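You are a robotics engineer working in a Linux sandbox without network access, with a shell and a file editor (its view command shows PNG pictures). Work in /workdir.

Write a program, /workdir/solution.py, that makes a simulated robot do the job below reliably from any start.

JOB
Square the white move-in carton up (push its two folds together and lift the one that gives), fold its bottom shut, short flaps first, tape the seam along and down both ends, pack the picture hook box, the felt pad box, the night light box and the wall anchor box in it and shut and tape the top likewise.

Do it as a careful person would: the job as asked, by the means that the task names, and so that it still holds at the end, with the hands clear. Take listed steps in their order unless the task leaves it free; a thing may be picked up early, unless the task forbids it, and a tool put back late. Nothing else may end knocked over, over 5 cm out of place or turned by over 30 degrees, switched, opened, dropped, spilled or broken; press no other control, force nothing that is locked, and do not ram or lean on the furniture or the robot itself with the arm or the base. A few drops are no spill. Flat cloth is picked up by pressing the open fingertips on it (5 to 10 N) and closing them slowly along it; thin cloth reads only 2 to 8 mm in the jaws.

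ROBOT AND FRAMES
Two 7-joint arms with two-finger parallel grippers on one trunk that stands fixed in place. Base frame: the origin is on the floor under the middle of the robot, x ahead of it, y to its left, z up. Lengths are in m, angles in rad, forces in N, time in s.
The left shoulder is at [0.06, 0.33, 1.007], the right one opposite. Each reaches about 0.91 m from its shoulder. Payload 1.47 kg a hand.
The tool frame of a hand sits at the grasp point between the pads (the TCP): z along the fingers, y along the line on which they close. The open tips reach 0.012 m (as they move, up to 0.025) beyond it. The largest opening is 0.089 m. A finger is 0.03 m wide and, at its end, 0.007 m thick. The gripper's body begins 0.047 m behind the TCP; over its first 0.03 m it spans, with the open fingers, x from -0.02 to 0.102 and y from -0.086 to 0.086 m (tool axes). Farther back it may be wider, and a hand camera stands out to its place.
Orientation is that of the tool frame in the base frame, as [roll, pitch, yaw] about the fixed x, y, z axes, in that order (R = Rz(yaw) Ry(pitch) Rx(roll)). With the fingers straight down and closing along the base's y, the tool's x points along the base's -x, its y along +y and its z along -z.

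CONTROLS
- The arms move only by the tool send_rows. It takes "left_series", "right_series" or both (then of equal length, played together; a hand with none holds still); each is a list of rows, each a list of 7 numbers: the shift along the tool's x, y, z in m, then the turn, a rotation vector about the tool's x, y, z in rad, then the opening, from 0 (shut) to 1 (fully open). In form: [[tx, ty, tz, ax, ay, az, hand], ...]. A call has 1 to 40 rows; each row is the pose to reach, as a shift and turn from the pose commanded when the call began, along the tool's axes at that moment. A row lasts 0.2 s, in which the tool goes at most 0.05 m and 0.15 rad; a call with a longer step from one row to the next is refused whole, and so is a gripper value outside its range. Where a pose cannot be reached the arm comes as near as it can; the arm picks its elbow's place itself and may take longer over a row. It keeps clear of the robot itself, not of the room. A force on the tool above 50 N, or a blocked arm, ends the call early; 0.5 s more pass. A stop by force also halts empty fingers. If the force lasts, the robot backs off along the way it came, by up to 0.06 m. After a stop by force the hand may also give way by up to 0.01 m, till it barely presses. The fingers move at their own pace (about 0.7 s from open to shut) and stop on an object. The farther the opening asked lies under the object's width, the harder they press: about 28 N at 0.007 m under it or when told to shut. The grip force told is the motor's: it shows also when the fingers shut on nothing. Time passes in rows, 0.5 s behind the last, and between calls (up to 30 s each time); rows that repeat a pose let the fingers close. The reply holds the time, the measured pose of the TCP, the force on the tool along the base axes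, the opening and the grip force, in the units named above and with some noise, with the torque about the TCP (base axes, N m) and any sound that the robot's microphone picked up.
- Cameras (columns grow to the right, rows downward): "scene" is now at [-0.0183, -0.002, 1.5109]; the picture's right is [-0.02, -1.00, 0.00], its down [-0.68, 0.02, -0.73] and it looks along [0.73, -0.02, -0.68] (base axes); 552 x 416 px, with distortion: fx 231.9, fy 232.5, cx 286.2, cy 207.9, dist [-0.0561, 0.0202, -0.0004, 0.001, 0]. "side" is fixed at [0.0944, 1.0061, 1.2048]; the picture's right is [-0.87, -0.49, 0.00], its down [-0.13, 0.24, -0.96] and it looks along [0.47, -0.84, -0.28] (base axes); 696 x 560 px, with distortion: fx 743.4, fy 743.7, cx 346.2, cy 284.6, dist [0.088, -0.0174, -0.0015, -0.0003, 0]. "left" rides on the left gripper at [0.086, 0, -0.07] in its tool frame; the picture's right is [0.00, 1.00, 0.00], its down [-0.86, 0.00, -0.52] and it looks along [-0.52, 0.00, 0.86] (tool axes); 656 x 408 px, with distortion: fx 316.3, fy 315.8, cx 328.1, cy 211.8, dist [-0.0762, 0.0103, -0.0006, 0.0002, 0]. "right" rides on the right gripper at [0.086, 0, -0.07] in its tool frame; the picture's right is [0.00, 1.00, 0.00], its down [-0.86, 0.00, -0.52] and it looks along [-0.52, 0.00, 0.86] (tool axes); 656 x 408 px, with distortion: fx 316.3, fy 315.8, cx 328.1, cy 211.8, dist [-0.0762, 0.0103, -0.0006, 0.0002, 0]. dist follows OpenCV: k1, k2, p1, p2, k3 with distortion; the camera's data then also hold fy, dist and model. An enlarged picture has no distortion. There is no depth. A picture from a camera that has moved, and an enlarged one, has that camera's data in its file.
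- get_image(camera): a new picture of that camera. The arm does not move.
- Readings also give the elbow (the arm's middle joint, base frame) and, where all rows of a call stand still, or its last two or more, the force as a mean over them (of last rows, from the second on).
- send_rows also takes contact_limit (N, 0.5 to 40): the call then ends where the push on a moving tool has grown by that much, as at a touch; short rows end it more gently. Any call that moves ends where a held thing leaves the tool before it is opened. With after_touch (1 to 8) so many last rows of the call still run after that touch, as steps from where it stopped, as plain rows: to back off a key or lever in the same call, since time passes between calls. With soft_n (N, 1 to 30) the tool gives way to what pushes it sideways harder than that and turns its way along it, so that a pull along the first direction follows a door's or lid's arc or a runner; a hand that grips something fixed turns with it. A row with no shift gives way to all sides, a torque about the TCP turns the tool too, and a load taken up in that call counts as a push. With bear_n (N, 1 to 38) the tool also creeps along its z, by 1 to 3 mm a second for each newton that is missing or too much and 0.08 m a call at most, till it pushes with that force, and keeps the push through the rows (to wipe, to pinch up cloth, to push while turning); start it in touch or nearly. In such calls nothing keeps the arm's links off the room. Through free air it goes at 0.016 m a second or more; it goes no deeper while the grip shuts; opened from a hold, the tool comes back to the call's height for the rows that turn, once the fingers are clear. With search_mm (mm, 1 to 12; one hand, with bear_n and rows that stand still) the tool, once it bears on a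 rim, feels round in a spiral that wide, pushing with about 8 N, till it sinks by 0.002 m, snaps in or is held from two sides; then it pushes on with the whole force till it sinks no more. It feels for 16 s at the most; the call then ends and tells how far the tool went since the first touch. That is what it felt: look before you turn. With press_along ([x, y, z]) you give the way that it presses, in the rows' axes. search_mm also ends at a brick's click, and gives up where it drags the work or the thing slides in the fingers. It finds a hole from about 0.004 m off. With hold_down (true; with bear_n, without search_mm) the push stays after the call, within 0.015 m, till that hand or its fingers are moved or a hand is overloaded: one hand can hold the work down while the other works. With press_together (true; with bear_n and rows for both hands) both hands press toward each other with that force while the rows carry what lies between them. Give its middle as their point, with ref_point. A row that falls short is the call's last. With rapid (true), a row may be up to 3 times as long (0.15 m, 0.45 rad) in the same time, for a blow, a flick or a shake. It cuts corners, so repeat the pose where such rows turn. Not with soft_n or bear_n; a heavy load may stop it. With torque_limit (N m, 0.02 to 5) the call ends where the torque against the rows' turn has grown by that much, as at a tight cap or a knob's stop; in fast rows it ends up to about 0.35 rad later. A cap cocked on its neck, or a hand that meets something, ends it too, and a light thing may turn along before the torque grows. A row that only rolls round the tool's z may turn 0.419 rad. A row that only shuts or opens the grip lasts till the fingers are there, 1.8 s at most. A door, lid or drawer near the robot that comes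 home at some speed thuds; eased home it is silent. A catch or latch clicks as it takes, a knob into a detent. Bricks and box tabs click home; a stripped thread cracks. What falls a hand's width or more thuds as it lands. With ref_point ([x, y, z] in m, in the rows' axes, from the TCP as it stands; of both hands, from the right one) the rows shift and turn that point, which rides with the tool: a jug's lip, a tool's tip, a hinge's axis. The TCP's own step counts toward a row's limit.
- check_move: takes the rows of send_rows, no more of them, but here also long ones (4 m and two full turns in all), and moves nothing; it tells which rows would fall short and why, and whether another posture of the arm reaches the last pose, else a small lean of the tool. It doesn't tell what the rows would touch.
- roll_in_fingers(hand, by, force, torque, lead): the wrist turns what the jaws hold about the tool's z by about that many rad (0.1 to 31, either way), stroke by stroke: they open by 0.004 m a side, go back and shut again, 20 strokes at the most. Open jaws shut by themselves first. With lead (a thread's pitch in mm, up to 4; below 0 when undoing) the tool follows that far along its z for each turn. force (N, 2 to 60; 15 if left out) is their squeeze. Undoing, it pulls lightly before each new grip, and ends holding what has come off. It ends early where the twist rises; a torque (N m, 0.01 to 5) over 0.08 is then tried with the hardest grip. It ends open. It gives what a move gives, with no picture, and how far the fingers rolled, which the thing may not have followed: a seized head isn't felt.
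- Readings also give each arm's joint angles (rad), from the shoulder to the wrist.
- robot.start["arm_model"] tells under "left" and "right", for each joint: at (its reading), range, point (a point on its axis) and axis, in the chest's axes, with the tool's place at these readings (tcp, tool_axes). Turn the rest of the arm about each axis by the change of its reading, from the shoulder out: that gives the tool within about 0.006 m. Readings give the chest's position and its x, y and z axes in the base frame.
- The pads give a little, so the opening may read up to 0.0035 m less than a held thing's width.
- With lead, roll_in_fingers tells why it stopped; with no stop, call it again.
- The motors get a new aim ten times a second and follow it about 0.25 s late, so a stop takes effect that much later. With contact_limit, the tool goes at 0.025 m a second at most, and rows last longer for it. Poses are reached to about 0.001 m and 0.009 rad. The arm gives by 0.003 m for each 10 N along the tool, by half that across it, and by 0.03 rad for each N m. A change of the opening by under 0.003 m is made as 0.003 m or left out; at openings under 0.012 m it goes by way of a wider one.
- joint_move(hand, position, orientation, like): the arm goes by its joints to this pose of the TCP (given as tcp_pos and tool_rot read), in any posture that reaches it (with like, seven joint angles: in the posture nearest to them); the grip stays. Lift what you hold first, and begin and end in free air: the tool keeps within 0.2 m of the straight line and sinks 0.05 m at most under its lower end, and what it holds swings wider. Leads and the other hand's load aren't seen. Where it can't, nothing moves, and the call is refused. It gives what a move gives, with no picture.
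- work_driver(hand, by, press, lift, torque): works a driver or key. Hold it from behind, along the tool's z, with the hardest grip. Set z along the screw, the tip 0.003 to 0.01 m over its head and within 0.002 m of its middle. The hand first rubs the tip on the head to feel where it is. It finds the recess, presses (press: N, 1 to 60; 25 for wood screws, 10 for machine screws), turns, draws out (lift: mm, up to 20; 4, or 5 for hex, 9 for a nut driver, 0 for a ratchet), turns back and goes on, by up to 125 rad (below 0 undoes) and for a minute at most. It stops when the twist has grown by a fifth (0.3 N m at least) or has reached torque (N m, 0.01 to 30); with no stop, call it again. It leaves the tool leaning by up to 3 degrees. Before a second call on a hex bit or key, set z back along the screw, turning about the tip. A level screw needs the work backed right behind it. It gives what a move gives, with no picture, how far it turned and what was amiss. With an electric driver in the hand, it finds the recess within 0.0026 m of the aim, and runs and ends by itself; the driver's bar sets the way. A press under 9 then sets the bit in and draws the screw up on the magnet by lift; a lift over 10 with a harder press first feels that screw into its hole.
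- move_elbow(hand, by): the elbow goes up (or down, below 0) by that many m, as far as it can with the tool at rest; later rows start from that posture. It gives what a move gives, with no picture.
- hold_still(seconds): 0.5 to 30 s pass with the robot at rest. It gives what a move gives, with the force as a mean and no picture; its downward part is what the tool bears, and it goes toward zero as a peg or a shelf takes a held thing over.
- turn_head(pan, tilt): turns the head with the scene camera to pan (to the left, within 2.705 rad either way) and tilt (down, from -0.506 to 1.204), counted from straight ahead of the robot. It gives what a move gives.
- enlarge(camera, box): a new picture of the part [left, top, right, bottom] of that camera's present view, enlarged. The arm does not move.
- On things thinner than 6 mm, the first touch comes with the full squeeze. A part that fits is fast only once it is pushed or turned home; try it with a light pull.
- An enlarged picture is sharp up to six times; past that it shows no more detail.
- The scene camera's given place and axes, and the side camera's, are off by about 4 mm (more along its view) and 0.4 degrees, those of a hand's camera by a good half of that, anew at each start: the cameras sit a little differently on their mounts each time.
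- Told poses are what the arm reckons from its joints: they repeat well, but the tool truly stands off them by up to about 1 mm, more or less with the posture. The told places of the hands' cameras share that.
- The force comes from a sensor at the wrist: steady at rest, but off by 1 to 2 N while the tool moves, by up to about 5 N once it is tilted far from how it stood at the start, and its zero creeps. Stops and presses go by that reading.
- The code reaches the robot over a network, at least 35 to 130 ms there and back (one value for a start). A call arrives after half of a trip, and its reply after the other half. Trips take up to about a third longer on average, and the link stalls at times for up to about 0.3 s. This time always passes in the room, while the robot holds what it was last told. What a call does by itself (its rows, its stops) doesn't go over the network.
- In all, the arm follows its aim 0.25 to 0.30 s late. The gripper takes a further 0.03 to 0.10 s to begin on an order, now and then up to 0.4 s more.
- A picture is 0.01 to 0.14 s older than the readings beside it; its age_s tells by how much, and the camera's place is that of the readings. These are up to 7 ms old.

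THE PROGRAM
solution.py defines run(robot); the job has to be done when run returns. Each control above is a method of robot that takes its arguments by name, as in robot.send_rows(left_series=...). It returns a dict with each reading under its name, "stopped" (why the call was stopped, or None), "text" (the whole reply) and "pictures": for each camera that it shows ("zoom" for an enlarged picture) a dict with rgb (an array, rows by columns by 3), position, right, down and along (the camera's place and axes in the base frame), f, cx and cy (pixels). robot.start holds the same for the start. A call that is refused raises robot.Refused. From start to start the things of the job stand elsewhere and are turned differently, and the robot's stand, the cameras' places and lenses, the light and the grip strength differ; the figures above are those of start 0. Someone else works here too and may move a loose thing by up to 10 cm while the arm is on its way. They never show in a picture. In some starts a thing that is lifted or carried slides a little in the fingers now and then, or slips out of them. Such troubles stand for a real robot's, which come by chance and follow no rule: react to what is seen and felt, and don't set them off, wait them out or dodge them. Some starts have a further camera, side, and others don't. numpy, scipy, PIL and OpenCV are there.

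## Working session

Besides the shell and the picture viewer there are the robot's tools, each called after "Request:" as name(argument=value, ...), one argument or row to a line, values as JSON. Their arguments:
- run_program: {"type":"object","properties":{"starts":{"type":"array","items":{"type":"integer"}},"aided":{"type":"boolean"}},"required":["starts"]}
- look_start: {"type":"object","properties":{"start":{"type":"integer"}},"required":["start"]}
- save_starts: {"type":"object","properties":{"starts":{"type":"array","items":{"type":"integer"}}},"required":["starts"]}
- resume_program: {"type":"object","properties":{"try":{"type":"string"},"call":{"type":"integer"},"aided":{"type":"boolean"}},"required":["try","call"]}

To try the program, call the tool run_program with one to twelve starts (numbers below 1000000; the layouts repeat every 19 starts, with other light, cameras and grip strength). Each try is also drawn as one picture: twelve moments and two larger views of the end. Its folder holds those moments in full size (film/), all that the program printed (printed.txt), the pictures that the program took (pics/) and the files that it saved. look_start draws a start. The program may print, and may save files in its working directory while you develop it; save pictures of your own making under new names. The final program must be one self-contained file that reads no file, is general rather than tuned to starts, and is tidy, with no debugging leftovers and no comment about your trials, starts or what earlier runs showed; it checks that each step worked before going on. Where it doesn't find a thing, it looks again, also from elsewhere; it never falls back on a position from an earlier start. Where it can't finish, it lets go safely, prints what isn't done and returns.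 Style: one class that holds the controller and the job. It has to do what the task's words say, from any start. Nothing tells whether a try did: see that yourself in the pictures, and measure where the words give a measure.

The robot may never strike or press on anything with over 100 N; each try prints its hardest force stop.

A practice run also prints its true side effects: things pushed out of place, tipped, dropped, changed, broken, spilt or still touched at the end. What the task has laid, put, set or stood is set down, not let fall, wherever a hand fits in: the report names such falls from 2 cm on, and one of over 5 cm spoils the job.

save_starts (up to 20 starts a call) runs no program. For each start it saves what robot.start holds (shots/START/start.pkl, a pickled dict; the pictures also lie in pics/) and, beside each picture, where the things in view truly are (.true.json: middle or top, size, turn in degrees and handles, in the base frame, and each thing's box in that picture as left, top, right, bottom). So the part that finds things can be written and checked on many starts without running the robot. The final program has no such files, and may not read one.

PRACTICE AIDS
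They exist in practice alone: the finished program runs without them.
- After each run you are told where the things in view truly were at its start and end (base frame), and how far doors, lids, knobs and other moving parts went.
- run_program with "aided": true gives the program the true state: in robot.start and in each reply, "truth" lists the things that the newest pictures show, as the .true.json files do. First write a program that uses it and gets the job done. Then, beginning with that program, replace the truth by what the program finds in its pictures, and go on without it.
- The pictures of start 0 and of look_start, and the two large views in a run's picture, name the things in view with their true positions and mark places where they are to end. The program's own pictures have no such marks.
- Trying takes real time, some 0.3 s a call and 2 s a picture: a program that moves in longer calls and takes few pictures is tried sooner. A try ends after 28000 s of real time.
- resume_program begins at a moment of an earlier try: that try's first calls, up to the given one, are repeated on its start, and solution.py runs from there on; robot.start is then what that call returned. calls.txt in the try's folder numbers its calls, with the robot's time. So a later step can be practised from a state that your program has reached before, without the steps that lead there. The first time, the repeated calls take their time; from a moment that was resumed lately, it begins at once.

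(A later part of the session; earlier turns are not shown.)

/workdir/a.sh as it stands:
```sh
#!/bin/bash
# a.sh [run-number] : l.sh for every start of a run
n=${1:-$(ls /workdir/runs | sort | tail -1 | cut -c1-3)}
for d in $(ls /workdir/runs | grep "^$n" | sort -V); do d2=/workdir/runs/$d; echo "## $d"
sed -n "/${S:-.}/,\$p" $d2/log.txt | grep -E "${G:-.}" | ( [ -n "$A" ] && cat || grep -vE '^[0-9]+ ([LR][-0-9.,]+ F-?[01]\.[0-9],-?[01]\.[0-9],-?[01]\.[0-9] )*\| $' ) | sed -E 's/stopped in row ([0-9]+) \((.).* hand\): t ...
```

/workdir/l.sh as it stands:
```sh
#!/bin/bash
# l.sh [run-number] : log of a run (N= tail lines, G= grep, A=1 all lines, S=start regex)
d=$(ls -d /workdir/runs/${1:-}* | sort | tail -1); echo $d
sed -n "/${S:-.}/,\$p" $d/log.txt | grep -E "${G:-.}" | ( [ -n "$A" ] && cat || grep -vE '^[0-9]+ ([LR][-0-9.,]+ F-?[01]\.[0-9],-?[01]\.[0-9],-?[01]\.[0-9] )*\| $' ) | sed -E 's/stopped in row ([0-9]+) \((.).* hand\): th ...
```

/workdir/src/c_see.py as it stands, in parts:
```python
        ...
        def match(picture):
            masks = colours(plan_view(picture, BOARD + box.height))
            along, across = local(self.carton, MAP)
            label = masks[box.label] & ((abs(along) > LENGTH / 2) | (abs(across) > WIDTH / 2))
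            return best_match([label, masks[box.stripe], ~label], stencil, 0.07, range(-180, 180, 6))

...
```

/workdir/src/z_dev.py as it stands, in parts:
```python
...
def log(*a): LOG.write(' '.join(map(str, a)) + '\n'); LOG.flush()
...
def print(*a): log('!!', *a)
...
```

Request:
run_program(
  starts=[19,20,21,22,26,29,30,31,33,36],
  aided=true,
)

```text
start 19: the program ran to its end; ended at 728 s after 351 calls; force stops 0; side effects: none; picture: runs/079_start19/film.png
truly, at the start (base frame, m): white move-in carton middle [0.69, -0.23, 0.742], turned -90.0 degrees; picture hook box middle [0.805, 0.281, 0.766], turned -172.0 degrees; white move-in carton inside top [0.645, -0.23, 0.818], turned -90.0 degrees; felt pad box middle [0.69, 0.264, 0.763], turned -172.0 degrees; night light box middle [0.82, 0.182, 0.768], turned -172.0 degrees; wall anchor box middle [0.705, 0.165, 0.765], turned -172.0 degrees; white move-in carton front bottom flap middle [0.601, -0.23, 0.742], turned to 0.0 degrees (shut 90.0, open 0.0); white move-in carton left bottom flap middle [0.605, -0.195, 0.748], turned to 0.0 degrees (shut 90.0, open 0.0); white move-in carton back bottom flap middle [0.601, -0.38, 0.751], turned to 0.0 degrees (shut 90.0, open 0.0); white move-in carton right bottom flap middle [0.605, -0.415, 0.744], turned to -0.0 degrees (shut 90.0, open 0.0); white move-in carton left wall middle [0.69, -0.195, 0.748], turned to 2.0 degrees (shut 90.0, open 0.0); white move-in carton back wall middle [0.69, -0.38, 0.751], turned to 178.0 degrees (shut 90.0, open 0.0); white move-in carton left top flap middle [0.775, -0.195, 0.748], turned to 0.0 degrees (shut 90.0, open 0.0); white move-in carton front top flap middle [0.779, -0.23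, 0.742], turned to 0.0 degrees (shut 90.0, open 0.0)
truly, at the end (base frame, m): white move-in carton middle [0.592, -0.222, 0.866], turned -19.0 degrees; picture hook box middle [0.805, 0.281, 0.766], turned -172.0 degrees; white move-in carton inside top [0.616, -0.149, 0.911], turned -19.0 degrees; felt pad box middle [0.69, 0.264, 0.763], turned -172.0 degrees; night light box middle [0.82, 0.182, 0.768], turned -172.0 degrees; wall anchor box middle [0.705, 0.165, 0.765], turned -172.0 degrees
truly, parts that move: white move-in carton front bottom flap turns from 90 (shut) to 0 (open) degrees: 0 at the start, -0.2 to 90.5 on the way, 53.4 at the end; white move-in carton left bottom flap turns from 90 (shut) to 0 (open) degrees: 0 at the start, 0 to 159 on the way, 96.1 at the end; white move-in carton back bottom flap turns from 90 (shut) to 0 (open) degrees: 0 at the start, -1.5 to 90.4 on the way, 53.3 at the end; white move-in carton right bottom flap turns from 90 (shut) to 0 (open) degrees: -0 at the start, -0 to 151.3 on the way, 91.4 at the end; white move-in carton left wall turns from 90 (shut) to 0 (open) degrees: 2 at the start, 2 to 135 on the way, 87.4 at the end; white move-in carton back wall turns from 90 (shut) to 0 (open) degrees: 178 at the start, 45 to 178 on the way, 92.6 at the end; white move-in carton left top flap turns from 90 (shut) to 0 (open) degrees: 0 at the start, 0 to 0 on the way, -0 at the end; white move-in carton front top flap turns from 90 (shut) to 0 (open) degrees: 0 at the start, -0.1 to 5.2 on the way, 0.6 at the end

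start 20: the program ran to its end; ended at 932 s after 465 calls; force stops 0; side effects: none; picture: runs/079_start20/film.png
truly, at the start (base frame, m): white move-in carton middle [0.59, -0.23, 0.742], turned -90.0 degrees; picture hook box middle [0.652, 0.213, 0.766], turned -79.0 degrees; white move-in carton inside top [0.545, -0.23, 0.818], turned -90.0 degrees; felt pad box middle [0.674, 0.099, 0.763], turned -79.0 degrees; night light box middle [0.75, 0.233, 0.768], turned -79.0 degrees; wall anchor box middle [0.772, 0.119, 0.765], turned -79.0 degrees; white move-in carton front bottom flap middle [0.501, -0.23, 0.742], turned to 0.0 degrees (shut 90.0, open 0.0); white move-in carton left bottom flap middle [0.505, -0.195, 0.748], turned to 0.0 degrees (shut 90.0, open 0.0); white move-in carton back bottom flap middle [0.501, -0.38, 0.751], turned to 0.0 degrees (shut 90.0, open 0.0); white move-in carton right bottom flap middle [0.505, -0.415, 0.744], turned to -0.0 degrees (shut 90.0, open 0.0); white move-in carton left wall middle [0.59, -0.195, 0.748], turned to 2.0 degrees (shut 90.0, open 0.0); white move-in carton back wall middle [0.59, -0.38, 0.751], turned to 178.0 degrees (shut 90.0, open 0.0); white move-in carton right wall middle [0.59, -0.415, 0.744], turned to 2.0 degrees (shut 90.0, open 0.0); spares board middle [0.712, 0.166, 0.744], turned -79.0 degrees; white move-in carton left top flap middle [0.675, -0.195, 0.748], turned to 0.0 degrees (shut 90.0, open 0.0); white move-in carton front top flap middle [0.679, -0.23, 0.742], turned to 0.0 degrees (shut 90.0, open 0.0)
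truly, at the end (base frame, m): white move-in carton middle [0.577, -0.239, 0.792], turned 170.0 degrees; picture hook box middle [0.632, -0.193, 0.764], turned -98.0 degrees; white move-in carton inside top [0.59, -0.163, 0.748], turned 170.0 degrees; felt pad box middle [0.565, -0.181, 0.76], turned -99.0 degrees; night light box middle [0.637, -0.194, 0.8], turned -100.0 degrees; wall anchor box middle [0.569, -0.183, 0.79], turned -100.0 degrees; red tape gun middle [0.62, -0.573, 0.769], turned 0.0 degrees
truly, parts that move: white move-in carton front bottom flap turns from 90 (shut) to 0 (open) degrees: 0 at the start, 0 to 90.4 on the way, 90 at the end; white move-in carton left bottom flap turns from 90 (shut) to 0 (open) degrees: 0 at the start, 0 to 154.9 on the way, 89.7 at the end; white move-in carton back bottom flap turns from 90 (shut) to 0 (open) degrees: 0 at the start, -1.5 to 90.4 on the way, 90 at the end; white move-in carton right bottom flap turns from 90 (shut) to 0 (open) degrees: -0 at the start, -0 to 151.4 on the way, 89.7 at the end; white move-in carton left wall turns from 90 (shut) to 0 (open) degrees: 2 at the start, 2 to 135 on the way, 87.6 at the end; white move-in carton back wall turns from 90 (shut) to 0 (open) degrees: 178 at the start, 45 to 178 on the way, 92.4 at the end; white move-in carton right wall turns from 90 (shut) to 0 (open) degrees: 2 at the start, 2 to 135 on the way, 87.6 at the end; white move-in carton left top flap turns from 90 (shut) to 0 (open) degrees: 0 at the start, 0 to 104.6 on the way, 90 at the end

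start 21: the program ran to its end; ended at 941 s after 440 calls; force stops 0; side effects: none; picture: runs/079_start21/film.png
truly, at the start (base frame, m): white move-in carton middle [0.688, -0.151, 0.742], turned -96.0 degrees; picture hook box middle [0.672, 0.096, 0.766], turned 56.0 degrees; white move-in carton inside top [0.644, -0.146, 0.818], turned -96.0 degrees; felt pad box middle [0.738, 0.192, 0.763], turned 56.0 degrees; night light box middle [0.59, 0.153, 0.768], turned 56.0 degrees; wall anchor box middle [0.655, 0.248, 0.765], turned 56.0 degrees; white move-in carton back bottom flap middle [0.583, -0.29, 0.751], turned to 0.0 degrees (shut 90.0, open 0.0); white move-in carton front bottom flap middle [0.6, -0.141, 0.742], turned to 0.0 degrees (shut 90.0, open 0.0); white move-in carton right bottom flap middle [0.583, -0.325, 0.744], turned to -0.0 degrees (shut 90.0, open 0.0); white move-in carton left bottom flap middle [0.608, -0.106, 0.748], turned to 0.0 degrees (shut 90.0, open 0.0); white move-in carton back wall middle [0.671, -0.3, 0.751], turned to 178.0 degrees (shut 90.0, open 0.0); white move-in carton left wall middle [0.692, -0.116, 0.748], turned to 2.0 degrees (shut 90.0, open 0.0); white move-in carton back top flap middle [0.76, -0.31, 0.751], turned to 0.0 degrees (shut 90.0, open 0.0); white move-in carton front top flap middle [0.776, -0.161, 0.742], turned to 0.0 degrees (shut 90.0, open 0.0); white move-in carton left top flap middle [0.776, -0.125, 0.748], turned to 0.0 degrees (shut 90.0, open 0.0); spares board middle [0.664, 0.172, 0.744], turned 56.0 degrees
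truly, at the end (base frame, m): white move-in carton middle [0.578, -0.239, 0.792], turned 171.0 degrees; picture hook box middle [0.633, -0.195, 0.764], turned -99.0 degrees; white move-in carton inside top [0.59, -0.163, 0.748], turned 171.0 degrees; felt pad box middle [0.567, -0.181, 0.76], turned -98.0 degrees; night light box middle [0.637, -0.192, 0.8], turned 82.0 degrees; wall anchor box middle [0.569, -0.18, 0.79], turned -99.0 degrees
truly, parts that move: white move-in carton back bottom flap turns from 90 (shut) to 0 (open) degrees: 0 at the start, -1.5 to 90.3 on the way, 90 at the end; white move-in carton front bottom flap turns from 90 (shut) to 0 (open) degrees: 0 at the start, -0.1 to 90.3 on the way, 90 at the end; white move-in carton right bottom flap turns from 90 (shut) to 0 (open) degrees: -0 at the start, -0 to 149.2 on the way, 89.7 at the end; white move-in carton left bottom flap turns from 90 (shut) to 0 (open) degrees: 0 at the start, 0 to 162.8 on the way, 89.7 at the end; white move-in carton back wall turns from 90 (shut) to 0 (open) degrees: 178 at the start, 45 to 178 on the way, 91.6 at the end; white move-in carton left wall turns from 90 (shut) to 0 (open) degrees: 2 at the start, 2 to 135 on the way, 88.4 at the end; white move-in carton back top flap turns from 90 (shut) to 0 (open) degrees: 0 at the start, -58.8 to 91.1 on the way, 90.3 at the end; white move-in carton front top flap turns from 90 (shut) to 0 (open) degrees: 0 at the start, -108.6 to 90.3 on the way, 90.3 at the end

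start 22: the program ran to its end; ended at 972 s after 478 calls; force stops 0; side effects: none; picture: runs/079_start22/film.png
truly, at the start (base frame, m): white move-in carton middle [0.597, -0.313, 0.742], turned -79.0 degrees; picture hook box middle [0.651, 0.128, 0.766], turned -91.0 degrees; white move-in carton inside top [0.553, -0.321, 0.818], turned -79.0 degrees; felt pad box middle [0.649, 0.012, 0.763], turned -91.0 degrees; night light box middle [0.751, 0.126, 0.768], turned -91.0 degrees; wall anchor box middle [0.749, 0.01, 0.765], turned -91.0 degrees; white move-in carton left bottom flap middle [0.507, -0.295, 0.748], turned to 0.0 degrees (shut 90.0, open 0.0); white move-in carton front bottom flap middle [0.509, -0.33, 0.742], turned to 0.0 degrees (shut 90.0, open 0.0); spares board middle [0.7, 0.069, 0.744], turned -91.0 degrees; white move-in carton back bottom flap middle [0.538, -0.477, 0.751], turned to 0.0 degrees (shut 90.0, open 0.0); white move-in carton left wall middle [0.59, -0.279, 0.748], turned to 2.0 degrees (shut 90.0, open 0.0); white move-in carton right bottom flap middle [0.548, -0.511, 0.744], turned to -0.0 degrees (shut 90.0, open 0.0); white move-in carton back wall middle [0.625, -0.46, 0.751], turned to 178.0 degrees (shut 90.0, open 0.0); white move-in carton right wall middle [0.632, -0.495, 0.744], turned to 2.0 degrees (shut 90.0, open 0.0); white move-in carton left top flap middle [0.673, -0.263, 0.748], turned to 0.0 degrees (shut 90.0, open 0.0)
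truly, at the end (base frame, m): white move-in carton middle [0.565, -0.265, 0.792], turned 170.0 degrees; picture hook box middle [0.621, -0.216, 0.764], turned -100.0 degrees; white move-in carton inside top [0.578, -0.189, 0.748], turned 170.0 degrees; felt pad box middle [0.555, -0.206, 0.76], turned -99.0 degrees; night light box middle [0.625, -0.218, 0.8], turned -101.0 degrees; wall anchor box middle [0.557, -0.206, 0.79], turned 81.0 degrees
truly, parts that move: white move-in carton left bottom flap turns from 90 (shut) to 0 (open) degrees: 0 at the start, 0 to 150.2 on the way, 89.7 at the end; white move-in carton front bottom flap turns from 90 (shut) to 0 (open) degrees: 0 at the start, -0.3 to 90.3 on the way, 90 at the end; white move-in carton back bottom flap turns from 90 (shut) to 0 (open) degrees: 0 at the start, -1.5 to 90.4 on the way, 90 at the end; white move-in carton left wall turns from 90 (shut) to 0 (open) degrees: 2 at the start, 2 to 135 on the way, 87.6 at the end; white move-in carton right bottom flap turns from 90 (shut) to 0 (open) degrees: -0 at the start, -0 to 153.4 on the way, 89.7 at the end; white move-in carton back wall turns from 90 (shut) to 0 (open) degrees: 178 at the start, 45 to 178 on the way, 92.4 at the end; white move-in carton right wall turns from 90 (shut) to 0 (open) degrees: 2 at the start, 2 to 135 on the way, 87.6 at the end; white move-in carton left top flap turns from 90 (shut) to 0 (open) degrees: 0 at the start, 0 to 104.7 on the way, 90 at the end

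start 26: the program ran to its end; ended at 1535 s after 746 calls; force stops 0; side effects: none; picture: runs/079_start26/film.png
truly, at the start (base frame, m): white move-in carton middle [0.632, -0.18, 0.742], turned -96.0 degrees; picture hook box middle [0.693, 0.198, 0.766], turned 173.0 degrees; white move-in carton inside top [0.588, -0.175, 0.818], turned -96.0 degrees; felt pad box middle [0.577, 0.211, 0.763], turned 173.0 degrees; night light box middle [0.681, 0.099, 0.768], turned 173.0 degrees; wall anchor box middle [0.566, 0.112, 0.765], turned 173.0 degrees; white move-in carton front bottom flap middle [0.544, -0.171, 0.742], turned to 0.0 degrees (shut 90.0, open 0.0); white move-in carton left bottom flap middle [0.551, -0.136, 0.748], turned to 0.0 degrees (shut 90.0, open 0.0); white move-in carton back bottom flap middle [0.529, -0.32, 0.751], turned to 0.0 degrees (shut 90.0, open 0.0); spares board middle [0.629, 0.155, 0.744], turned 173.0 degrees; white move-in carton right bottom flap middle [0.53, -0.355, 0.744], turned to -0.0 degrees (shut 90.0, open 0.0); white move-in carton left wall middle [0.636, -0.145, 0.748], turned to 2.0 degrees (shut 90.0, open 0.0); white move-in carton back wall middle [0.618, -0.329, 0.751], turned to 178.0 degrees (shut 90.0, open 0.0); white move-in carton left top flap middle [0.72, -0.153, 0.748], turned to 0.0 degrees (shut 90.0, open 0.0); white move-in carton front top flap middle [0.721, -0.188, 0.742], turned to 0.0 degrees (shut 90.0, open 0.0); white move-in carton back top flap middle [0.706, -0.338, 0.751], turned to 0.0 degrees (shut 90.0, open 0.0)
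truly, at the end (base frame, m): white move-in carton middle [0.624, -0.229, 0.792], turned -174.0 degrees; picture hook box middle [0.674, -0.159, 0.764], turned 99.0 degrees; white move-in carton inside top [0.616, -0.152, 0.748], turned -174.0 degrees; felt pad box middle [0.598, -0.171, 0.76], turned 98.0 degrees; night light box middle [0.668, -0.166, 0.8], turned 96.0 degrees; wall anchor box middle [0.608, -0.169, 0.789], turned 98.0 degrees; red tape gun middle [0.58, -0.522, 0.769], turned 0.0 degrees
truly, parts that move: white move-in carton front bottom flap turns from 90 (shut) to 0 (open) degrees: 0 at the start, -0.1 to 90.4 on the way, 90 at the end; white move-in carton left bottom flap turns from 90 (shut) to 0 (open) degrees: 0 at the start, 0 to 153.6 on the way, 89.7 at the end; white move-in carton back bottom flap turns from 90 (shut) to 0 (open) degrees: 0 at the start, -1.5 to 90.4 on the way, 90 at the end; white move-in carton right bottom flap turns from 90 (shut) to 0 (open) degrees: -0 at the start, -0 to 151.3 on the way, 89.7 at the end; white move-in carton left wall turns from 90 (shut) to 0 (open) degrees: 2 at the start, 2 to 135 on the way, 87.8 at the end; white move-in carton back wall turns from 90 (shut) to 0 (open) degrees: 178 at the start, 45 to 178 on the way, 92.2 at the end; white move-in carton left top flap turns from 90 (shut) to 0 (open) degrees: 0 at the start, 0 to 104.5 on the way, 90 at the end; white move-in carton front top flap turns from 90 (shut) to 0 (open) degrees: 0 at the start, -108.6 to 90.3 on the way, 90 at the end

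start 29: the program ran to its end; ended at 924 s after 473 calls; force stops 0; side effects: none; picture: runs/079_start29/film.png
truly, at the start (base frame, m): white move-in carton middle [0.655, -0.277, 0.742], turned -106.0 degrees; picture hook box middle [0.63, 0.131, 0.766], turned 78.0 degrees; white move-in carton inside top [0.612, -0.265, 0.818], turned -106.0 degrees; felt pad box middle [0.655, 0.245, 0.763], turned 78.0 degrees; night light box middle [0.533, 0.152, 0.768], turned 78.0 degrees; wall anchor box middle [0.557, 0.266, 0.765], turned 78.0 degrees; white move-in carton front bottom flap middle [0.569, -0.252, 0.742], turned to 0.0 degrees (shut 90.0, open 0.0); white move-in carton left bottom flap middle [0.583, -0.22, 0.748], turned to 0.0 degrees (shut 90.0, open 0.0); white move-in carton back bottom flap middle [0.528, -0.396, 0.751], turned to 0.0 degrees (shut 90.0, open 0.0); white move-in carton right bottom flap middle [0.522, -0.431, 0.744], turned to -0.0 degrees (shut 90.0, open 0.0); spares board middle [0.594, 0.198, 0.744], turned 78.0 degrees; white move-in carton left wall middle [0.664, -0.243, 0.748], turned to 2.0 degrees (shut 90.0, open 0.0); white move-in carton back wall middle [0.613, -0.421, 0.751], turned to 178.0 degrees (shut 90.0, open 0.0)
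truly, at the end (base frame, m): white move-in carton middle [0.579, -0.237, 0.792], turned 171.0 degrees; picture hook box middle [0.641, -0.185, 0.764], turned 85.0 degrees; white move-in carton inside top [0.591, -0.162, 0.748], turned 171.0 degrees; felt pad box middle [0.565, -0.174, 0.76], turned -99.0 degrees; night light box middle [0.642, -0.186, 0.8], turned 84.0 degrees; wall anchor box middle [0.567, -0.173, 0.79], turned -99.0 degrees; red tape gun middle [0.674, -0.624, 0.769], turned 8.0 degrees
truly, parts that move: white move-in carton front bottom flap turns from 90 (shut) to 0 (open) degrees: 0 at the start, -0.3 to 90.4 on the way, 90 at the end; white move-in carton left bottom flap turns from 90 (shut) to 0 (open) degrees: 0 at the start, 0 to 152.9 on the way, 89.7 at the end; white move-in carton back bottom flap turns from 90 (shut) to 0 (open) degrees: 0 at the start, -1.5 to 90.4 on the way, 90 at the end; white move-in carton right bottom flap turns from 90 (shut) to 0 (open) degrees: -0 at the start, -0 to 150.1 on the way, 89.7 at the end; white move-in carton left wall turns from 90 (shut) to 0 (open) degrees: 2 at the start, 2 to 135 on the way, 87.5 at the end; white move-in carton back wall turns from 90 (shut) to 0 (open) degrees: 178 at the start, 45 to 178 on the way, 92.5 at the end; white move-in carton right wall turns from 90 (shut) to 0 (open) degrees: 2 at the start, 2 to 135 on the way, 87.5 at the end; white move-in carton back top flap turns from 90 (shut) to 0 (open) degrees: 0 at the start, -58.6 to 90.9 on the way, 90.3 at the end

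start 30: the program ran to its end; ended at 1113 s after 568 calls; force stops 0; side effects: none; picture: runs/079_start30/film.png
truly, at the start (base frame, m): white move-in carton middle [0.59, -0.28, 0.742], turned -90.0 degrees; picture hook box middle [0.538, 0.032, 0.766], turned -79.0 degrees; white move-in carton inside top [0.545, -0.28, 0.818], turned -90.0 degrees; felt pad box middle [0.559, -0.082, 0.763], turned -79.0 degrees; night light box middle [0.636, 0.05, 0.768], turned -79.0 degrees; wall anchor box middle [0.657, -0.064, 0.765], turned -79.0 degrees; spares board middle [0.598, -0.016, 0.744], turned -79.0 degrees; white move-in carton back bottom flap middle [0.501, -0.43, 0.751], turned to 0.0 degrees (shut 90.0, open 0.0); white move-in carton left bottom flap middle [0.505, -0.245, 0.748], turned to 0.0 degrees (shut 90.0, open 0.0); white move-in carton front bottom flap middle [0.501, -0.28, 0.742], turned to 0.0 degrees (shut 90.0, open 0.0); white move-in carton right bottom flap middle [0.505, -0.465, 0.744], turned to -0.0 degrees (shut 90.0, open 0.0); white move-in carton left wall middle [0.59, -0.245, 0.748], turned to 2.0 degrees (shut 90.0, open 0.0); white move-in carton back wall middle [0.59, -0.43, 0.751], turned to 178.0 degrees (shut 90.0, open 0.0); white move-in carton left top flap middle [0.675, -0.245, 0.748], turned to 0.0 degrees (shut 90.0, open 0.0); white move-in carton front top flap middle [0.679, -0.28, 0.742], turned to 0.0 degrees (shut 90.0, open 0.0); white move-in carton back top flap middle [0.679, -0.43, 0.751], turned to 0.0 degrees (shut 90.0, open 0.0)
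truly, at the end (base frame, m): white move-in carton middle [0.528, -0.361, 0.792], turned 162.0 degrees; picture hook box middle [0.585, -0.322, 0.764], turned -109.0 degrees; white move-in carton inside top [0.552, -0.288, 0.748], turned 162.0 degrees; felt pad box middle [0.524, -0.298, 0.76], turned -107.0 degrees; night light box middle [0.597, -0.322, 0.8], turned -109.0 degrees; wall anchor box middle [0.527, -0.3, 0.79], turned -107.0 degrees; red tape gun middle [0.603, -0.62, 0.769], turned 14.0 degrees; white move-in carton front top flap middle [0.54, -0.324, 0.843], turned to 90.2 degrees (shut 90.0, open 0.0)
truly, parts that move: white move-in carton back bottom flap turns from 90 (shut) to 0 (open) degrees: 0 at the start, -1.5 to 90.4 on the way, 90 at the end; white move-in carton left bottom flap turns from 90 (shut) to 0 (open) degrees: 0 at the start, 0 to 154.7 on the way, 89.7 at the end; white move-in carton front bottom flap turns from 90 (shut) to 0 (open) degrees: 0 at the start, -1 to 90.4 on the way, 90 at the end; white move-in carton right bottom flap turns from 90 (shut) to 0 (open) degrees: -0 at the start, -0 to 152.3 on the way, 89.7 at the end; white move-in carton left wall turns from 90 (shut) to 0 (open) degrees: 2 at the start, 2 to 135 on the way, 87.7 at the end; white move-in carton back wall turns from 90 (shut) to 0 (open) degrees: 178 at the start, 45 to 178 on the way, 92.3 at the end; white move-in carton left top flap turns from 90 (shut) to 0 (open) degrees: 0 at the start, 0 to 104.7 on the way, 90 at the end; white move-in carton front top flap turns from 90 (shut) to 0 (open) degrees: 0 at the start, -108.2 to 90.3 on the way, 90.2 at the end

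start 31: the program ran to its end; ended at 909 s after 452 calls; force stops 0; side effects: none; picture: runs/079_start31/film.png
truly, at the start (base frame, m): white move-in carton middle [0.59, -0.28, 0.742], turned -90.0 degrees; picture hook box middle [0.62, 0.228, 0.766], turned -90.0 degrees; white move-in carton inside top [0.545, -0.28, 0.818], turned -90.0 degrees; felt pad box middle [0.62, 0.112, 0.763], turned -90.0 degrees; night light box middle [0.72, 0.228, 0.768], turned -90.0 degrees; wall anchor box middle [0.72, 0.112, 0.765], turned -90.0 degrees; white move-in carton left bottom flap middle [0.505, -0.245, 0.748], turned to 0.0 degrees (shut 90.0, open 0.0); white move-in carton left wall middle [0.59, -0.245, 0.748], turned to 2.0 degrees (shut 90.0, open 0.0); white move-in carton front bottom flap middle [0.501, -0.28, 0.742], turned to 0.0 degrees (shut 90.0, open 0.0); white move-in carton left top flap middle [0.675, -0.245, 0.748], turned to 0.0 degrees (shut 90.0, open 0.0); white move-in carton back bottom flap middle [0.501, -0.43, 0.751], turned to 0.0 degrees (shut 90.0, open 0.0); white move-in carton front top flap middle [0.679, -0.28, 0.742], turned to 0.0 degrees (shut 90.0, open 0.0); white move-in carton back wall middle [0.59, -0.43, 0.751], turned to 178.0 degrees (shut 90.0, open 0.0); white move-in carton right bottom flap middle [0.505, -0.465, 0.744], turned to -0.0 degrees (shut 90.0, open 0.0); white move-in carton right wall middle [0.59, -0.465, 0.744], turned to 2.0 degrees (shut 90.0, open 0.0); white move-in carton back top flap middle [0.679, -0.43, 0.751], turned to 0.0 degrees (shut 90.0, open 0.0)
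truly, at the end (base frame, m): white move-in carton middle [0.575, -0.241, 0.792], turned 172.0 degrees; picture hook box middle [0.629, -0.188, 0.764], turned -96.0 degrees; white move-in carton inside top [0.586, -0.165, 0.748], turned 172.0 degrees; felt pad box middle [0.56, -0.178, 0.76], turned -97.0 degrees; night light box middle [0.637, -0.19, 0.8], turned -97.0 degrees; wall anchor box middle [0.564, -0.18, 0.79], turned -97.0 degrees; red tape gun middle [0.619, -0.623, 0.769], turned 0.0 degrees
truly, parts that move: white move-in carton left bottom flap turns from 90 (shut) to 0 (open) degrees: 0 at the start, 0 to 155.4 on the way, 89.7 at the end; white move-in carton left wall turns from 90 (shut) to 0 (open) degrees: 2 at the start, 2 to 135 on the way, 87.6 at the end; white move-in carton front bottom flap turns from 90 (shut) to 0 (open) degrees: 0 at the start, -0.2 to 90.4 on the way, 90 at the end; white move-in carton left top flap turns from 90 (shut) to 0 (open) degrees: 0 at the start, 0 to 104.6 on the way, 90 at the end; white move-in carton back bottom flap turns from 90 (shut) to 0 (open) degrees: 0 at the start, -1.5 to 90.3 on the way, 90 at the end; white move-in carton front top flap turns from 90 (shut) to 0 (open) degrees: 0 at the start, -108.1 to 90.3 on the way, 90.3 at the end; white move-in carton back wall turns from 90 (shut) to 0 (open) degrees: 178 at the start, 45 to 178 on the way, 92.4 at the end; white move-in carton right bottom flap turns from 90 (shut) to 0 (open) degrees: -0 at the start, -0 to 149.8 on the way, 89.7 at the end

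start 33: the program ran to its end; ended at 921 s after 462 calls; force stops 0; side effects: none; picture: runs/079_start33/film.png
truly, at the start (base frame, m): white move-in carton middle [0.596, -0.222, 0.742], turned -68.0 degrees; picture hook box middle [0.61, 0.174, 0.766], turned -134.0 degrees; white move-in carton inside top [0.555, -0.238, 0.818], turned -68.0 degrees; felt pad box middle [0.53, 0.09, 0.763], turned -134.0 degrees; night light box middle [0.682, 0.105, 0.768], turned -134.0 degrees; wall anchor box middle [0.602, 0.021, 0.765], turned -134.0 degrees; white move-in carton back bottom flap middle [0.569, -0.394, 0.751], turned to 0.0 degrees (shut 90.0, open 0.0); white move-in carton back wall middle [0.652, -0.361, 0.751], turned to 178.0 degrees (shut 90.0, open 0.0); white move-in carton front bottom flap middle [0.514, -0.255, 0.742], turned to 0.0 degrees (shut 90.0, open 0.0); white move-in carton right bottom flap middle [0.586, -0.425, 0.744], turned to -0.0 degrees (shut 90.0, open 0.0); white move-in carton left bottom flap middle [0.504, -0.221, 0.748], turned to 0.0 degrees (shut 90.0, open 0.0); white move-in carton left wall middle [0.583, -0.189, 0.748], turned to 2.0 degrees (shut 90.0, open 0.0); white move-in carton back top flap middle [0.734, -0.328, 0.751], turned to 0.0 degrees (shut 90.0, open 0.0); white move-in carton front top flap middle [0.679, -0.189, 0.742], turned to 0.0 degrees (shut 90.0, open 0.0); white move-in carton right top flap middle [0.744, -0.362, 0.744], turned to -0.0 degrees (shut 90.0, open 0.0); white move-in carton left top flap middle [0.662, -0.158, 0.748], turned to 0.0 degrees (shut 90.0, open 0.0)
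truly, at the end (base frame, m): white move-in carton middle [0.563, -0.266, 0.792], turned 171.0 degrees; picture hook box middle [0.618, -0.218, 0.764], turned 81.0 degrees; white move-in carton inside top [0.575, -0.191, 0.748], turned 171.0 degrees; felt pad box middle [0.553, -0.206, 0.76], turned -99.0 degrees; night light box middle [0.625, -0.217, 0.8], turned 82.0 degrees; wall anchor box middle [0.556, -0.208, 0.79], turned -99.0 degrees; red tape gun middle [0.612, -0.556, 0.769], turned -2.0 degrees
truly, parts that move: white move-in carton back bottom flap turns from 90 (shut) to 0 (open) degrees: 0 at the start, -1.5 to 90.4 on the way, 90 at the end; white move-in carton back wall turns from 90 (shut) to 0 (open) degrees: 178 at the start, 45 to 178 on the way, 91.9 at the end; white move-in carton front bottom flap turns from 90 (shut) to 0 (open) degrees: 0 at the start, 0 to 90.5 on the way, 90 at the end; white move-in carton right bottom flap turns from 90 (shut) to 0 (open) degrees: -0 at the start, -0 to 150.8 on the way, 89.7 at the end; white move-in carton left bottom flap turns from 90 (shut) to 0 (open) degrees: 0 at the start, 0 to 158.1 on the way, 89.7 at the end; white move-in carton left wall turns from 90 (shut) to 0 (open) degrees: 2 at the start, 2 to 135 on the way, 88.1 at the end; white move-in carton back top flap turns from 90 (shut) to 0 (open) degrees: 0 at the start, -58.4 to 90.6 on the way, 90.3 at the end; white move-in carton front top flap turns from 90 (shut) to 0 (open) degrees: 0 at the start, -108.6 to 90.3 on the way, 90.3 at the end

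start 36: the program ran to its end; ended at 953 s after 455 calls; force stops 0; side effects: none; picture: runs/079_start36/film.png
truly, at the start (base frame, m): white move-in carton middle [0.552, -0.173, 0.742], turned -69.0 degrees; picture hook box middle [0.616, 0.187, 0.766], turned 106.0 degrees; white move-in carton inside top [0.511, -0.188, 0.818], turned -69.0 degrees; felt pad box middle [0.584, 0.299, 0.763], turned 106.0 degrees; night light box middle [0.52, 0.16, 0.768], turned 106.0 degrees; wall anchor box middle [0.488, 0.271, 0.765], turned 106.0 degrees; white move-in carton left bottom flap middle [0.46, -0.17, 0.748], turned to 0.0 degrees (shut 90.0, open 0.0); white move-in carton front bottom flap middle [0.469, -0.204, 0.742], turned to 0.0 degrees (shut 90.0, open 0.0); white move-in carton left wall middle [0.54, -0.14, 0.748], turned to 2.0 degrees (shut 90.0, open 0.0); spares board middle [0.552, 0.229, 0.744], turned 106.0 degrees; white move-in carton back bottom flap middle [0.522, -0.344, 0.751], turned to 0.0 degrees (shut 90.0, open 0.0); white move-in carton left top flap middle [0.619, -0.11, 0.748], turned to 0.0 degrees (shut 90.0, open 0.0); white move-in carton back wall middle [0.605, -0.313, 0.751], turned to 178.0 degrees (shut 90.0, open 0.0); white move-in carton front top flap middle [0.635, -0.141, 0.742], turned to 0.0 degrees (shut 90.0, open 0.0); white move-in carton back top flap middle [0.688, -0.282, 0.751], turned to 0.0 degrees (shut 90.0, open 0.0)
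truly, at the end (base frame, m): white move-in carton middle [0.573, -0.243, 0.792], turned 176.0 degrees; picture hook box middle [0.624, -0.188, 0.764], turned 86.0 degrees; white move-in carton inside top [0.579, -0.167, 0.748], turned 176.0 degrees; felt pad box middle [0.556, -0.185, 0.76], turned 87.0 degrees; night light box middle [0.63, -0.191, 0.8], turned 86.0 degrees; wall anchor box middle [0.558, -0.185, 0.79], turned -94.0 degrees; red tape gun middle [0.601, -0.529, 0.769], turned 19.0 degrees
truly, parts that move: white move-in carton left bottom flap turns from 90 (shut) to 0 (open) degrees: 0 at the start, 0 to 158.2 on the way, 89.7 at the end; white move-in carton front bottom flap turns from 90 (shut) to 0 (open) degrees: 0 at the start, -0.2 to 90.4 on the way, 90 at the end; white move-in carton left wall turns from 90 (shut) to 0 (open) degrees: 2 at the start, 2 to 135 on the way, 88.4 at the end; white move-in carton back bottom flap turns from 90 (shut) to 0 (open) degrees: 0 at the start, -1.5 to 90.4 on the way, 90 at the end; white move-in carton left top flap turns from 90 (shut) to 0 (open) degrees: 0 at the start, 0 to 104.8 on the way, 90 at the end; white move-in carton back wall turns from 90 (shut) to 0 (open) degrees: 178 at the start, 45 to 178 on the way, 91.6 at the end; white move-in carton front top flap turns from 90 (shut) to 0 (open) degrees: 0 at the start, -108.8 to 90.3 on the way, 90.3 at the end; white move-in carton back top flap turns from 90 (shut) to 0 (open) degrees: 0 at the start, -59.2 to 91.1 on the way, 90.3 at the end
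```

```bash
cd /workdir; G='=== (end|fail)|!!|where|File|MOVED|Error|thud|leant' W=190 ./a.sh 079 | sed -E 's/ carton \(.*//' | uniq -c | sed -E 's/^ +1 //'
```

```text
## 079_start19
!! Trouble: the tape gun has slipped out of the right hand
  where attempt:1623 seal:1583 lay_tape:1531 roll:1504 go:542 move:524 send:516
146 R0.777,-0.207,1.045 F-2.6,-1.9,3.2 heard: thud | gun=0.794,-0.207,0.890/161/90
!! Trouble: the tape gun is not to be seen
  where attempt:1623 seal:1581 take_gun:1469 find_gun:785
!! Trouble: the tape gun is not to be seen
  where attempt:1623 seal:1581 take_gun:1469 find_gun:785
!! Trouble: the tape gun is not to be seen
  where attempt:1623 seal:1581 take_gun:1469 find_gun:785
!! Trouble: the tape gun is not to be seen
  where attempt:1623 seal:1581 take_gun:1469 find_gun:785
!! Trouble: the tape gun is not to be seen
  where attempt:1623 seal:1581 take_gun:1469 find_gun:785
File "solution.py", line 1581, in seal File "solution.py", line 1469, in take_gun File "solution.py", line 785, in find_gun <run_path>.Trouble: the tape gun is not to be seen
=== fail call 350 t=727
## 079_start20
=== end call 465 t=932
## 079_start21
=== end call 440 t=940
## 079_start22
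=== end call 478 t=972
## 079_start26
!! Trouble: right hand out of reach, approached as far as the arm can: row 1 (row 1: the arm would meet the robot's body; short by 0.004 m and 0.0 rad)
  where attempt:1623 seal:1583 lay_tape:1554 roll:1504 go:542 move:534
!! Trouble: right hand out of reach, approached as far as the arm can: row 1 (row 1: the arm would meet the robot's body; short by 0.004 m and 0.0 rad)
  where attempt:1623 seal:1583 lay_tape:1554 roll:1504 go:542 move:534
!! Trouble: right hand out of reach, approached as far as the arm can: row 5 (row 5: the arm is stretched; short by 0.016 m and 0.052 rad)
  where attempt:1623 seal:1583 lay_tape:1528 carry:1523 go:542 move:534
!! Trouble: right hand out of reach, approached as far as the arm can: row 1 (row 1: the arm is stretched; short by 0.017 m and 0.052 rad)
  where attempt:1623 seal:1583 lay_tape:1528 carry:1523 go:542 move:534
!! Trouble: right hand out of reach, approached as far as the arm can: row 5 (row 5: the arm is stretched; short by 0.012 m and 0.035 rad)
  where attempt:1623 seal:1583 lay_tape:1528 carry:1523 go:542 move:534
!! Trouble: right hand out of reach, approached as far as the arm can: row 5 (row 5: the arm is stretched; short by 0.013 m and 0.035 rad)
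  where attempt:1623 seal:1583 lay_tape:1528 carry:1523 go:542 move:534
File "solution.py", line 1583, in seal File "solution.py", line 1528, in lay_tape File "solution.py", line 1523, in carry File "solution.py", line 542, in go File "solution.py", line 534, in
=== fail call 745 t=1535
## 079_start29
=== end call 473 t=924
## 079_start30
!! Trouble: right hand out of reach, approached as far as the arm can: row 1 (row 1: the arm would meet the robot's body; short by 0.004 m and 0.0 rad)
  where attempt:1623 seal:1583 lay_tape:1554 roll:1504 go:542 move:534
=== end call 568 t=1113
## 079_start31
=== end call 452 t=909
## 079_start33
=== end call 462 t=921
## 079_start36
=== end call 455 t=952
```

```bash
cd /workdir; echo "# 19"; sed -n '/^13[0-9] /,/^150 /p' runs/079_start19/log.txt | grep -v "  fit" | cut -c1-200 | head -32; echo "# 26"; grep -E "spot|butt|=== s(0[5-9]|1)|found.*ERR" runs/079_start26/log.txt | cut -c1-150 | grep -v found; grep -m1 -B16 "would meet the robot" runs/079_start26/log.txt | cut -c1-170; grep -h "=== trouble" runs/079_start{26,30}/log.txt | cut -c1-150
```

```text
# 19
130 L0.559,-0.122,0.944 F2.5,-1.5,-10.0 | 
131 R0.559,-0.305,1.099 F-0.5,0.0,0.2 | kbf=90 ktf=0
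132 L0.560,-0.124,0.943 F1.3,-0.6,-14.1 w0.0620 | 
133 R0.673,-0.595,0.907 F0.1,0.7,-0.9 | 
135 R0.674,-0.594,0.813 F-0.1,1.0,-2.2 | 
136 R0.673,-0.593,0.776 F0.3,-0.2,1.1 | 
137 R0.673,-0.593,0.777 F1.8,-0.5,-1.5 w0.0220 | gun=0.719,-0.576,0.769/1/0
  sight [-0.0007  0.0011  0.    ] [ 0.0005 -0.0017 -0.0003 -0.0007  0.0001 -0.0013]
139 enlarge | ktf=1 inhand=46,-16,8/0
  note glimpse (0.6205,-0.1480,-18.4) lw=88 ERR 2,-4,0.6
140 R0.644,-0.430,0.974 F-1.6,-1.7,7.1 w0.0220 | inhand=48,-18,8/1
141 R0.750,-0.335,0.985 F-1.9,-1.8,7.1 w0.0220 | 
  note slip [0.2 0.9]
143 R0.781,-0.209,1.045 F-2.2,-1.9,7.2 w0.0220 | 
144 get_image | ktf=0 inhand=48,-18,8/2
  note slip [0.1 1.3]
145 R0.777,-0.208,1.047 F-1.9,-2.0,2.3 | inhand=82,-18,8/1
!! Trouble: the tape gun has slipped out of the right hand
  where attempt:1623 seal:1583 lay_tape:1531 roll:1504 go:542 move:524 send:516
=== trouble145 call 145 t=335 carton (0.6205,-0.1480,-18.4) L0.3,0.5,0.5,1.7,-0.7,0.7,0.9 R-0.6,0.9,0.8,1.3,1.1,1.1,1.1
146 R0.777,-0.207,1.045 F-2.6,-1.9,3.2 heard: thud | gun=0.794,-0.207,0.890/161/90
147 R0.777,-0.207,1.104 F-1.9,-1.6,3.2 | gun=0.913,-0.261,0.816/130/90
148 L0.560,-0.125,0.951 F-0.7,0.3,-5.5 | C=0.593,-0.213,0.866/-19/90 kbf=77 ktf=2 fbf=73 ftf=2
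149 L0.559,-0.122,0.992 F0.2,0.1,0.2 | C=0.591,-0.212,0.866/-19/90 kbf=53 fbf=53 ftf=1
150 R0.412,-0.604,1.082 F0.2,-0.9,1.4 | 
# 26
  spot (0.6276,-0.2542,-95.5) -> (0.5876,-0.2142,-95.5) room 0.017 foot 0.126 reach [0.123 0.216 0.2   0.198 0.117 0.155]
  spot (0.5920,-0.2161,-98.1) -> (0.5920,-0.2161,-98.1) room 0.021 foot 0.126 reach [0.107 0.224 0.199 0.194 0.098 0.156]
  note butt 0.255
  spot (0.5800,-0.1600,-14.0) -> (0.5800,-0.1700,-6.0) room 0.070 foot 0.078 reach [0.11  0.109 0.139 0.023 0.017 0.101 0.087 0.195 0.139 0.095 0.093 
  spot (0.5800,-0.1700,-80.0) -> (0.5800,-0.1700,-85.0) room 0.097 foot 0.094 reach [0.149 0.032 0.174]
  note butt 0.255
  spot (0.5800,-0.1600,-14.0) -> (0.5800,-0.1700,-6.0) room 0.070 foot 0.078 reach [0.11  0.109 0.139 0.023 0.017 0.101 0.087 0.195 0.139 0.095 0.093 
=== s05 call 87 t=202 carton (0.5935,-0.1705,-6.9) L0.5,0.3,0.5,1.6,-0.4,1.0,-2.1 R-0.2,0.6,0.5,1.2,-0.3,1.2,0.5
=== s06 call 97 t=240 carton (0.5825,-0.1685,-8.1) L0.5,0.4,0.5,1.5,-0.4,1.0,-2.2 R-0.3,0.3,0.6,1.6,-0.2,1.0,0.5
=== s07 call 197 t=419 carton (0.5856,-0.1669,-8.4) L-0.8,-0.1,-0.0,1.8,-0.0,1.4,-0.8 R-0.8,-0.1,0.0,1.8,-0.0,1.4,-0.8
  note butt 0.252
  spot (0.5800,-0.1600,-14.0) -> (0.5800,-0.1600,-6.0) room 0.072 foot 0.078 reach [0.126 0.13  0.155 0.035 0.019 0.112 0.095 0.085 0.073 0.062 0.083]
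=== s08 call 218 t=467 carton (0.5800,-0.1600,-6.0) L-0.0,0.5,0.6,1.5,0.2,1.0,1.9 R-0.6,0.1,0.5,1.9,0.4,1.1,1.4
=== s09 call 237 t=522 carton (0.5805,-0.1605,-6.0) L-0.8,-0.1,0.0,1.8,-0.0,1.4,-0.8 R-0.8,-0.1,0.0,1.8,0.0,1.4,-0.8
=== s10 call 261 t=570 carton (0.5800,-0.1645,-6.0) L-1.1,-0.1,0.3,1.8,0.0,1.4,-0.8 R-0.8,-0.1,0.0,1.8,0.0,1.4,-0.8
=== s11 call 285 t=620 carton (0.5755,-0.1640,-6.2) L-0.8,-0.1,0.0,1.8,0.0,1.4,-0.8 R-0.8,-0.1,0.0,1.8,0.0,1.4,-0.8
=== s12 call 310 t=670 carton (0.5760,-0.1645,-6.2) L-0.8,-0.1,-0.0,1.8,-0.0,1.4,-0.8 R-0.8,-0.1,0.0,1.8,0.0,1.4,-0.8
=== s13 call 334 t=721 carton (0.5760,-0.1645,-6.2) L-0.9,-0.1,0.1,1.8,0.0,1.4,-0.8 R-0.8,-0.1,0.0,1.8,0.0,1.4,-0.8
412 R0.698,-0.188,1.044 F-0.1,0.3,-4.2 w0.0218 | 
413 R0.698,-0.189,1.043 F-0.5,0.3,-7.2 w0.0218 | inhand=46,-18,6/-1
414 R0.681,-0.186,1.043 F-1.0,-0.1,-8.9 w0.0218 heard: rip | inhand=46,-18,6/0
415 R0.681,-0.186,1.043 F-0.5,-0.4,-4.4 w0.0218 | inhand=46,-18,8/0
416 R0.681,-0.185,1.043 F-0.5,-0.1,-6.0 w0.0218 | 
417 R0.632,-0.177,1.043 F-0.8,0.1,-7.0 w0.0218 heard: rip, rip | inhand=46,-18,6/-1
418 L0.518,-0.158,0.887 F0.1,0.1,0.0 | 
419 L0.563,-0.086,0.898 F-0.1,0.0,-0.5 | inhand=46,-18,6/0
420 L0.564,-0.085,0.869 F0.1,-0.1,0.0 | 
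421 L0.565,-0.085,0.867 F2.3,-2.8,-6.9 | 
422 L0.565,-0.085,0.866 F4.2,-5.0,-14.2 | 
  note slip [-0.3 -0.1]
424 R0.408,-0.138,0.995 F-0.4,0.2,-7.8 w0.0246 heard: rip, rip, rip | inhand=42,-22,6/-1
425 R0.341,-0.126,0.967 F0.5,0.0,-4.2 w0.0218 heard: rip, rip | inhand=44,-18,8/0
426 R0.342,-0.126,0.965 F0.6,-0.1,-7.0 w0.0218 | inhand=44,-18,8/-1
427 R0.307,-0.120,0.965 F-0.6,0.0,-5.7 w0.0218 heard: rip | inhand=44,-18,8/0
428 R0.296,-0.118,0.971 F-0.3,0.2,0.4 w0.0218 right hand out of reach, approached as far as the arm can: row 4 (row 4: the arm would meet the robot's body; short by 0.005
=== trouble436 call 436 t=900 carton (0.5700,-0.1600,-9.9) L-0.2,0.8,0.9,1.7,-0.0,0.7,0.3 R-0.3,-0.5,0.2,3.1,1.6,1.6,-0.6
=== trouble534 call 534 t=1068 carton (0.5701,-0.1617,-11.2) L-0.2,0.9,1.0,1.6,-0.2,0.7,0.4 R-0.4,-0.4,0.3,3.1,1.7,1.6,-0.6
=== trouble587 call 587 t=1186 carton (0.6165,-0.1492,6.5) L0.5,0.8,0.5,1.4,-1.0,1.0,1.5 R-0.5,1.4,0.4,0.4,1.1,1.9,1.0
=== trouble636 call 636 t=1291 carton (0.6175,-0.1502,6.4) L0.5,0.8,0.5,1.4,-1.0,1.0,1.5 R-0.5,1.4,0.6,0.4,0.9,1.8,1.1
=== trouble683 call 683 t=1394 carton (0.6173,-0.1504,6.4) L0.5,0.8,0.6,1.4,-1.0,1.0,1.5 R-0.5,1.5,0.7,0.4,0.8,1.8,1.1
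=== trouble732 call 732 t=1502 carton (0.6177,-0.1505,6.5) L0.5,0.8,0.5,1.4,-1.0,1.0,1.5 R-0.5,1.4,0.4,0.4,1.1,1.9,1.1
=== trouble456 call 456 t=908 carton (0.5470,-0.2865,-17.9) L0.4,0.9,0.5,1.2,0.2,0.9,0.2 R-0.9,-0.4,0.1,3.1,1.2,1.8,-0.6
```

```bash
cd /workdir; ls -ld --time-style=+%T runs/079_start* runs/078_start5 | awk '{print $6,$7}' | tr '\n' ' '; echo; cat > jumps.py <<'EOF'
import re,glob,sys,numpy as np
for f in sorted(glob.glob('/workdir/runs/%s*/log.txt'%sys.argv[1])):
    last={}; out=[]; tcp={}; step=''
    for l in open(f):
        if l.startswith('==='): step=l.split()[1]
        if not l[:1].isdigit(): continue
        for h,x in re.findall(r' ([LR])([-0-9.]+,[-0-9.]+,[-0-9.]+) F',l): tcp[h]=np.array(eval(x))
        for k,v in re.findall(r'(\w+)=([-0-9.]+,[-0-9.]+,[-0-9.]+)/',l):
            if k=='inhand': continue
            p=np.array(eval(v))
            if k in last and np.linalg.norm(p-last[k][0])>0.015 and abs(p[2]-last[k][0][2])<0.003: out.append('%s@%s(%s..%s) %.0f'%(k,step,last[k][1],l.split()[0],1000*np.linalg.norm(p-last[k][0])))
            last[k]=(p,l.split()[0])
    print(f.split('/')[3],[o for o in out if not re.match(r'C@s0[13]',o)])
EOF
python3 jumps.py 07[129] | cut -c1-330
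```

```text
05:29:29 runs/078_start5 05:47:12 runs/079_start19 05:55:32 runs/079_start20 05:55:36 runs/079_start21 05:55:47 runs/079_start22 06:10:04 runs/079_start26 05:55:58 runs/079_start29 05:59:38 runs/079_start30 05:54:46 runs/079_start31 05:55:06 runs/079_start33 05:55:50 runs/079_start36 
071_start11 ['gun@trouble291(232..294) 226']
071_start15 []
071_start18 []
071_start4 []
072_start11 []
072_start13 ['hook@s09(246..248) 332']
072_start16 ['hook@s09(235..236) 487']
072_start4 ['gun@trouble402(398..446) 109', 'gun@trouble453(450..454) 103', 'gun@trouble551(496..555) 29', 'C@trouble551(583..620) 128', 'pad@trouble551(600..620) 127', 'ligh@trouble551(589..620) 128', 'hook@trouble551(575..620) 127', 'anch@trouble551(592..620) 127']
072_start5 ['hook@s09(234..236) 336', 'hook@s09(236..237) 30', 'pad@s10(259..261) 246']
072_start6 ['hook@s09(239..240) 457']
072_start8 ['hook@s09(250..251) 284', 'hook@s09(251..252) 25', 'pad@s10(274..276) 342', 'anch@s12(326..327) 36']
072_start9 ['hook@s09(263..265) 346']
079_start19 []
079_start20 []
079_start21 ['hook@s09(234..235) 21', 'anch@s12(310..311) 35']
079_start22 ['hook@s09(252..254) 366', 'C@s13(368..376) 15']
079_start26 ['hook@s09(249..250) 389', 'C@s13(345..352) 23', 'pad@s13(351..352) 21', 'ligh@s13(349..352) 20', 'hook@s13(349..352) 20', 'anch@s13(345..352) 21', 'C@trouble534(475..536) 70', 'pad@trouble534(497..536) 50', 'ligh@trouble534(495..536) 57', 'hook@trouble534(526..536) 58', 'anch@trouble534(529..536) 51']
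079_start29 ['hook@s09(258..260) 332', 'pad@s10(281..283) 300']
079_start30 ['hook@s09(259..261) 363']
079_start31 ['hook@s09(249..251) 433']
079_start33 ['hook@s09(256..257) 347', 'hook@s09(257..258) 32', 'C@s13(353..361) 17', 'pad@s13(353..361) 16', 'ligh@s13(358..361) 16', 'hook@s13(358..361) 16', 'anch@s13(353..361) 16']
079_start36 ['hook@s09(251..252) 393']
```

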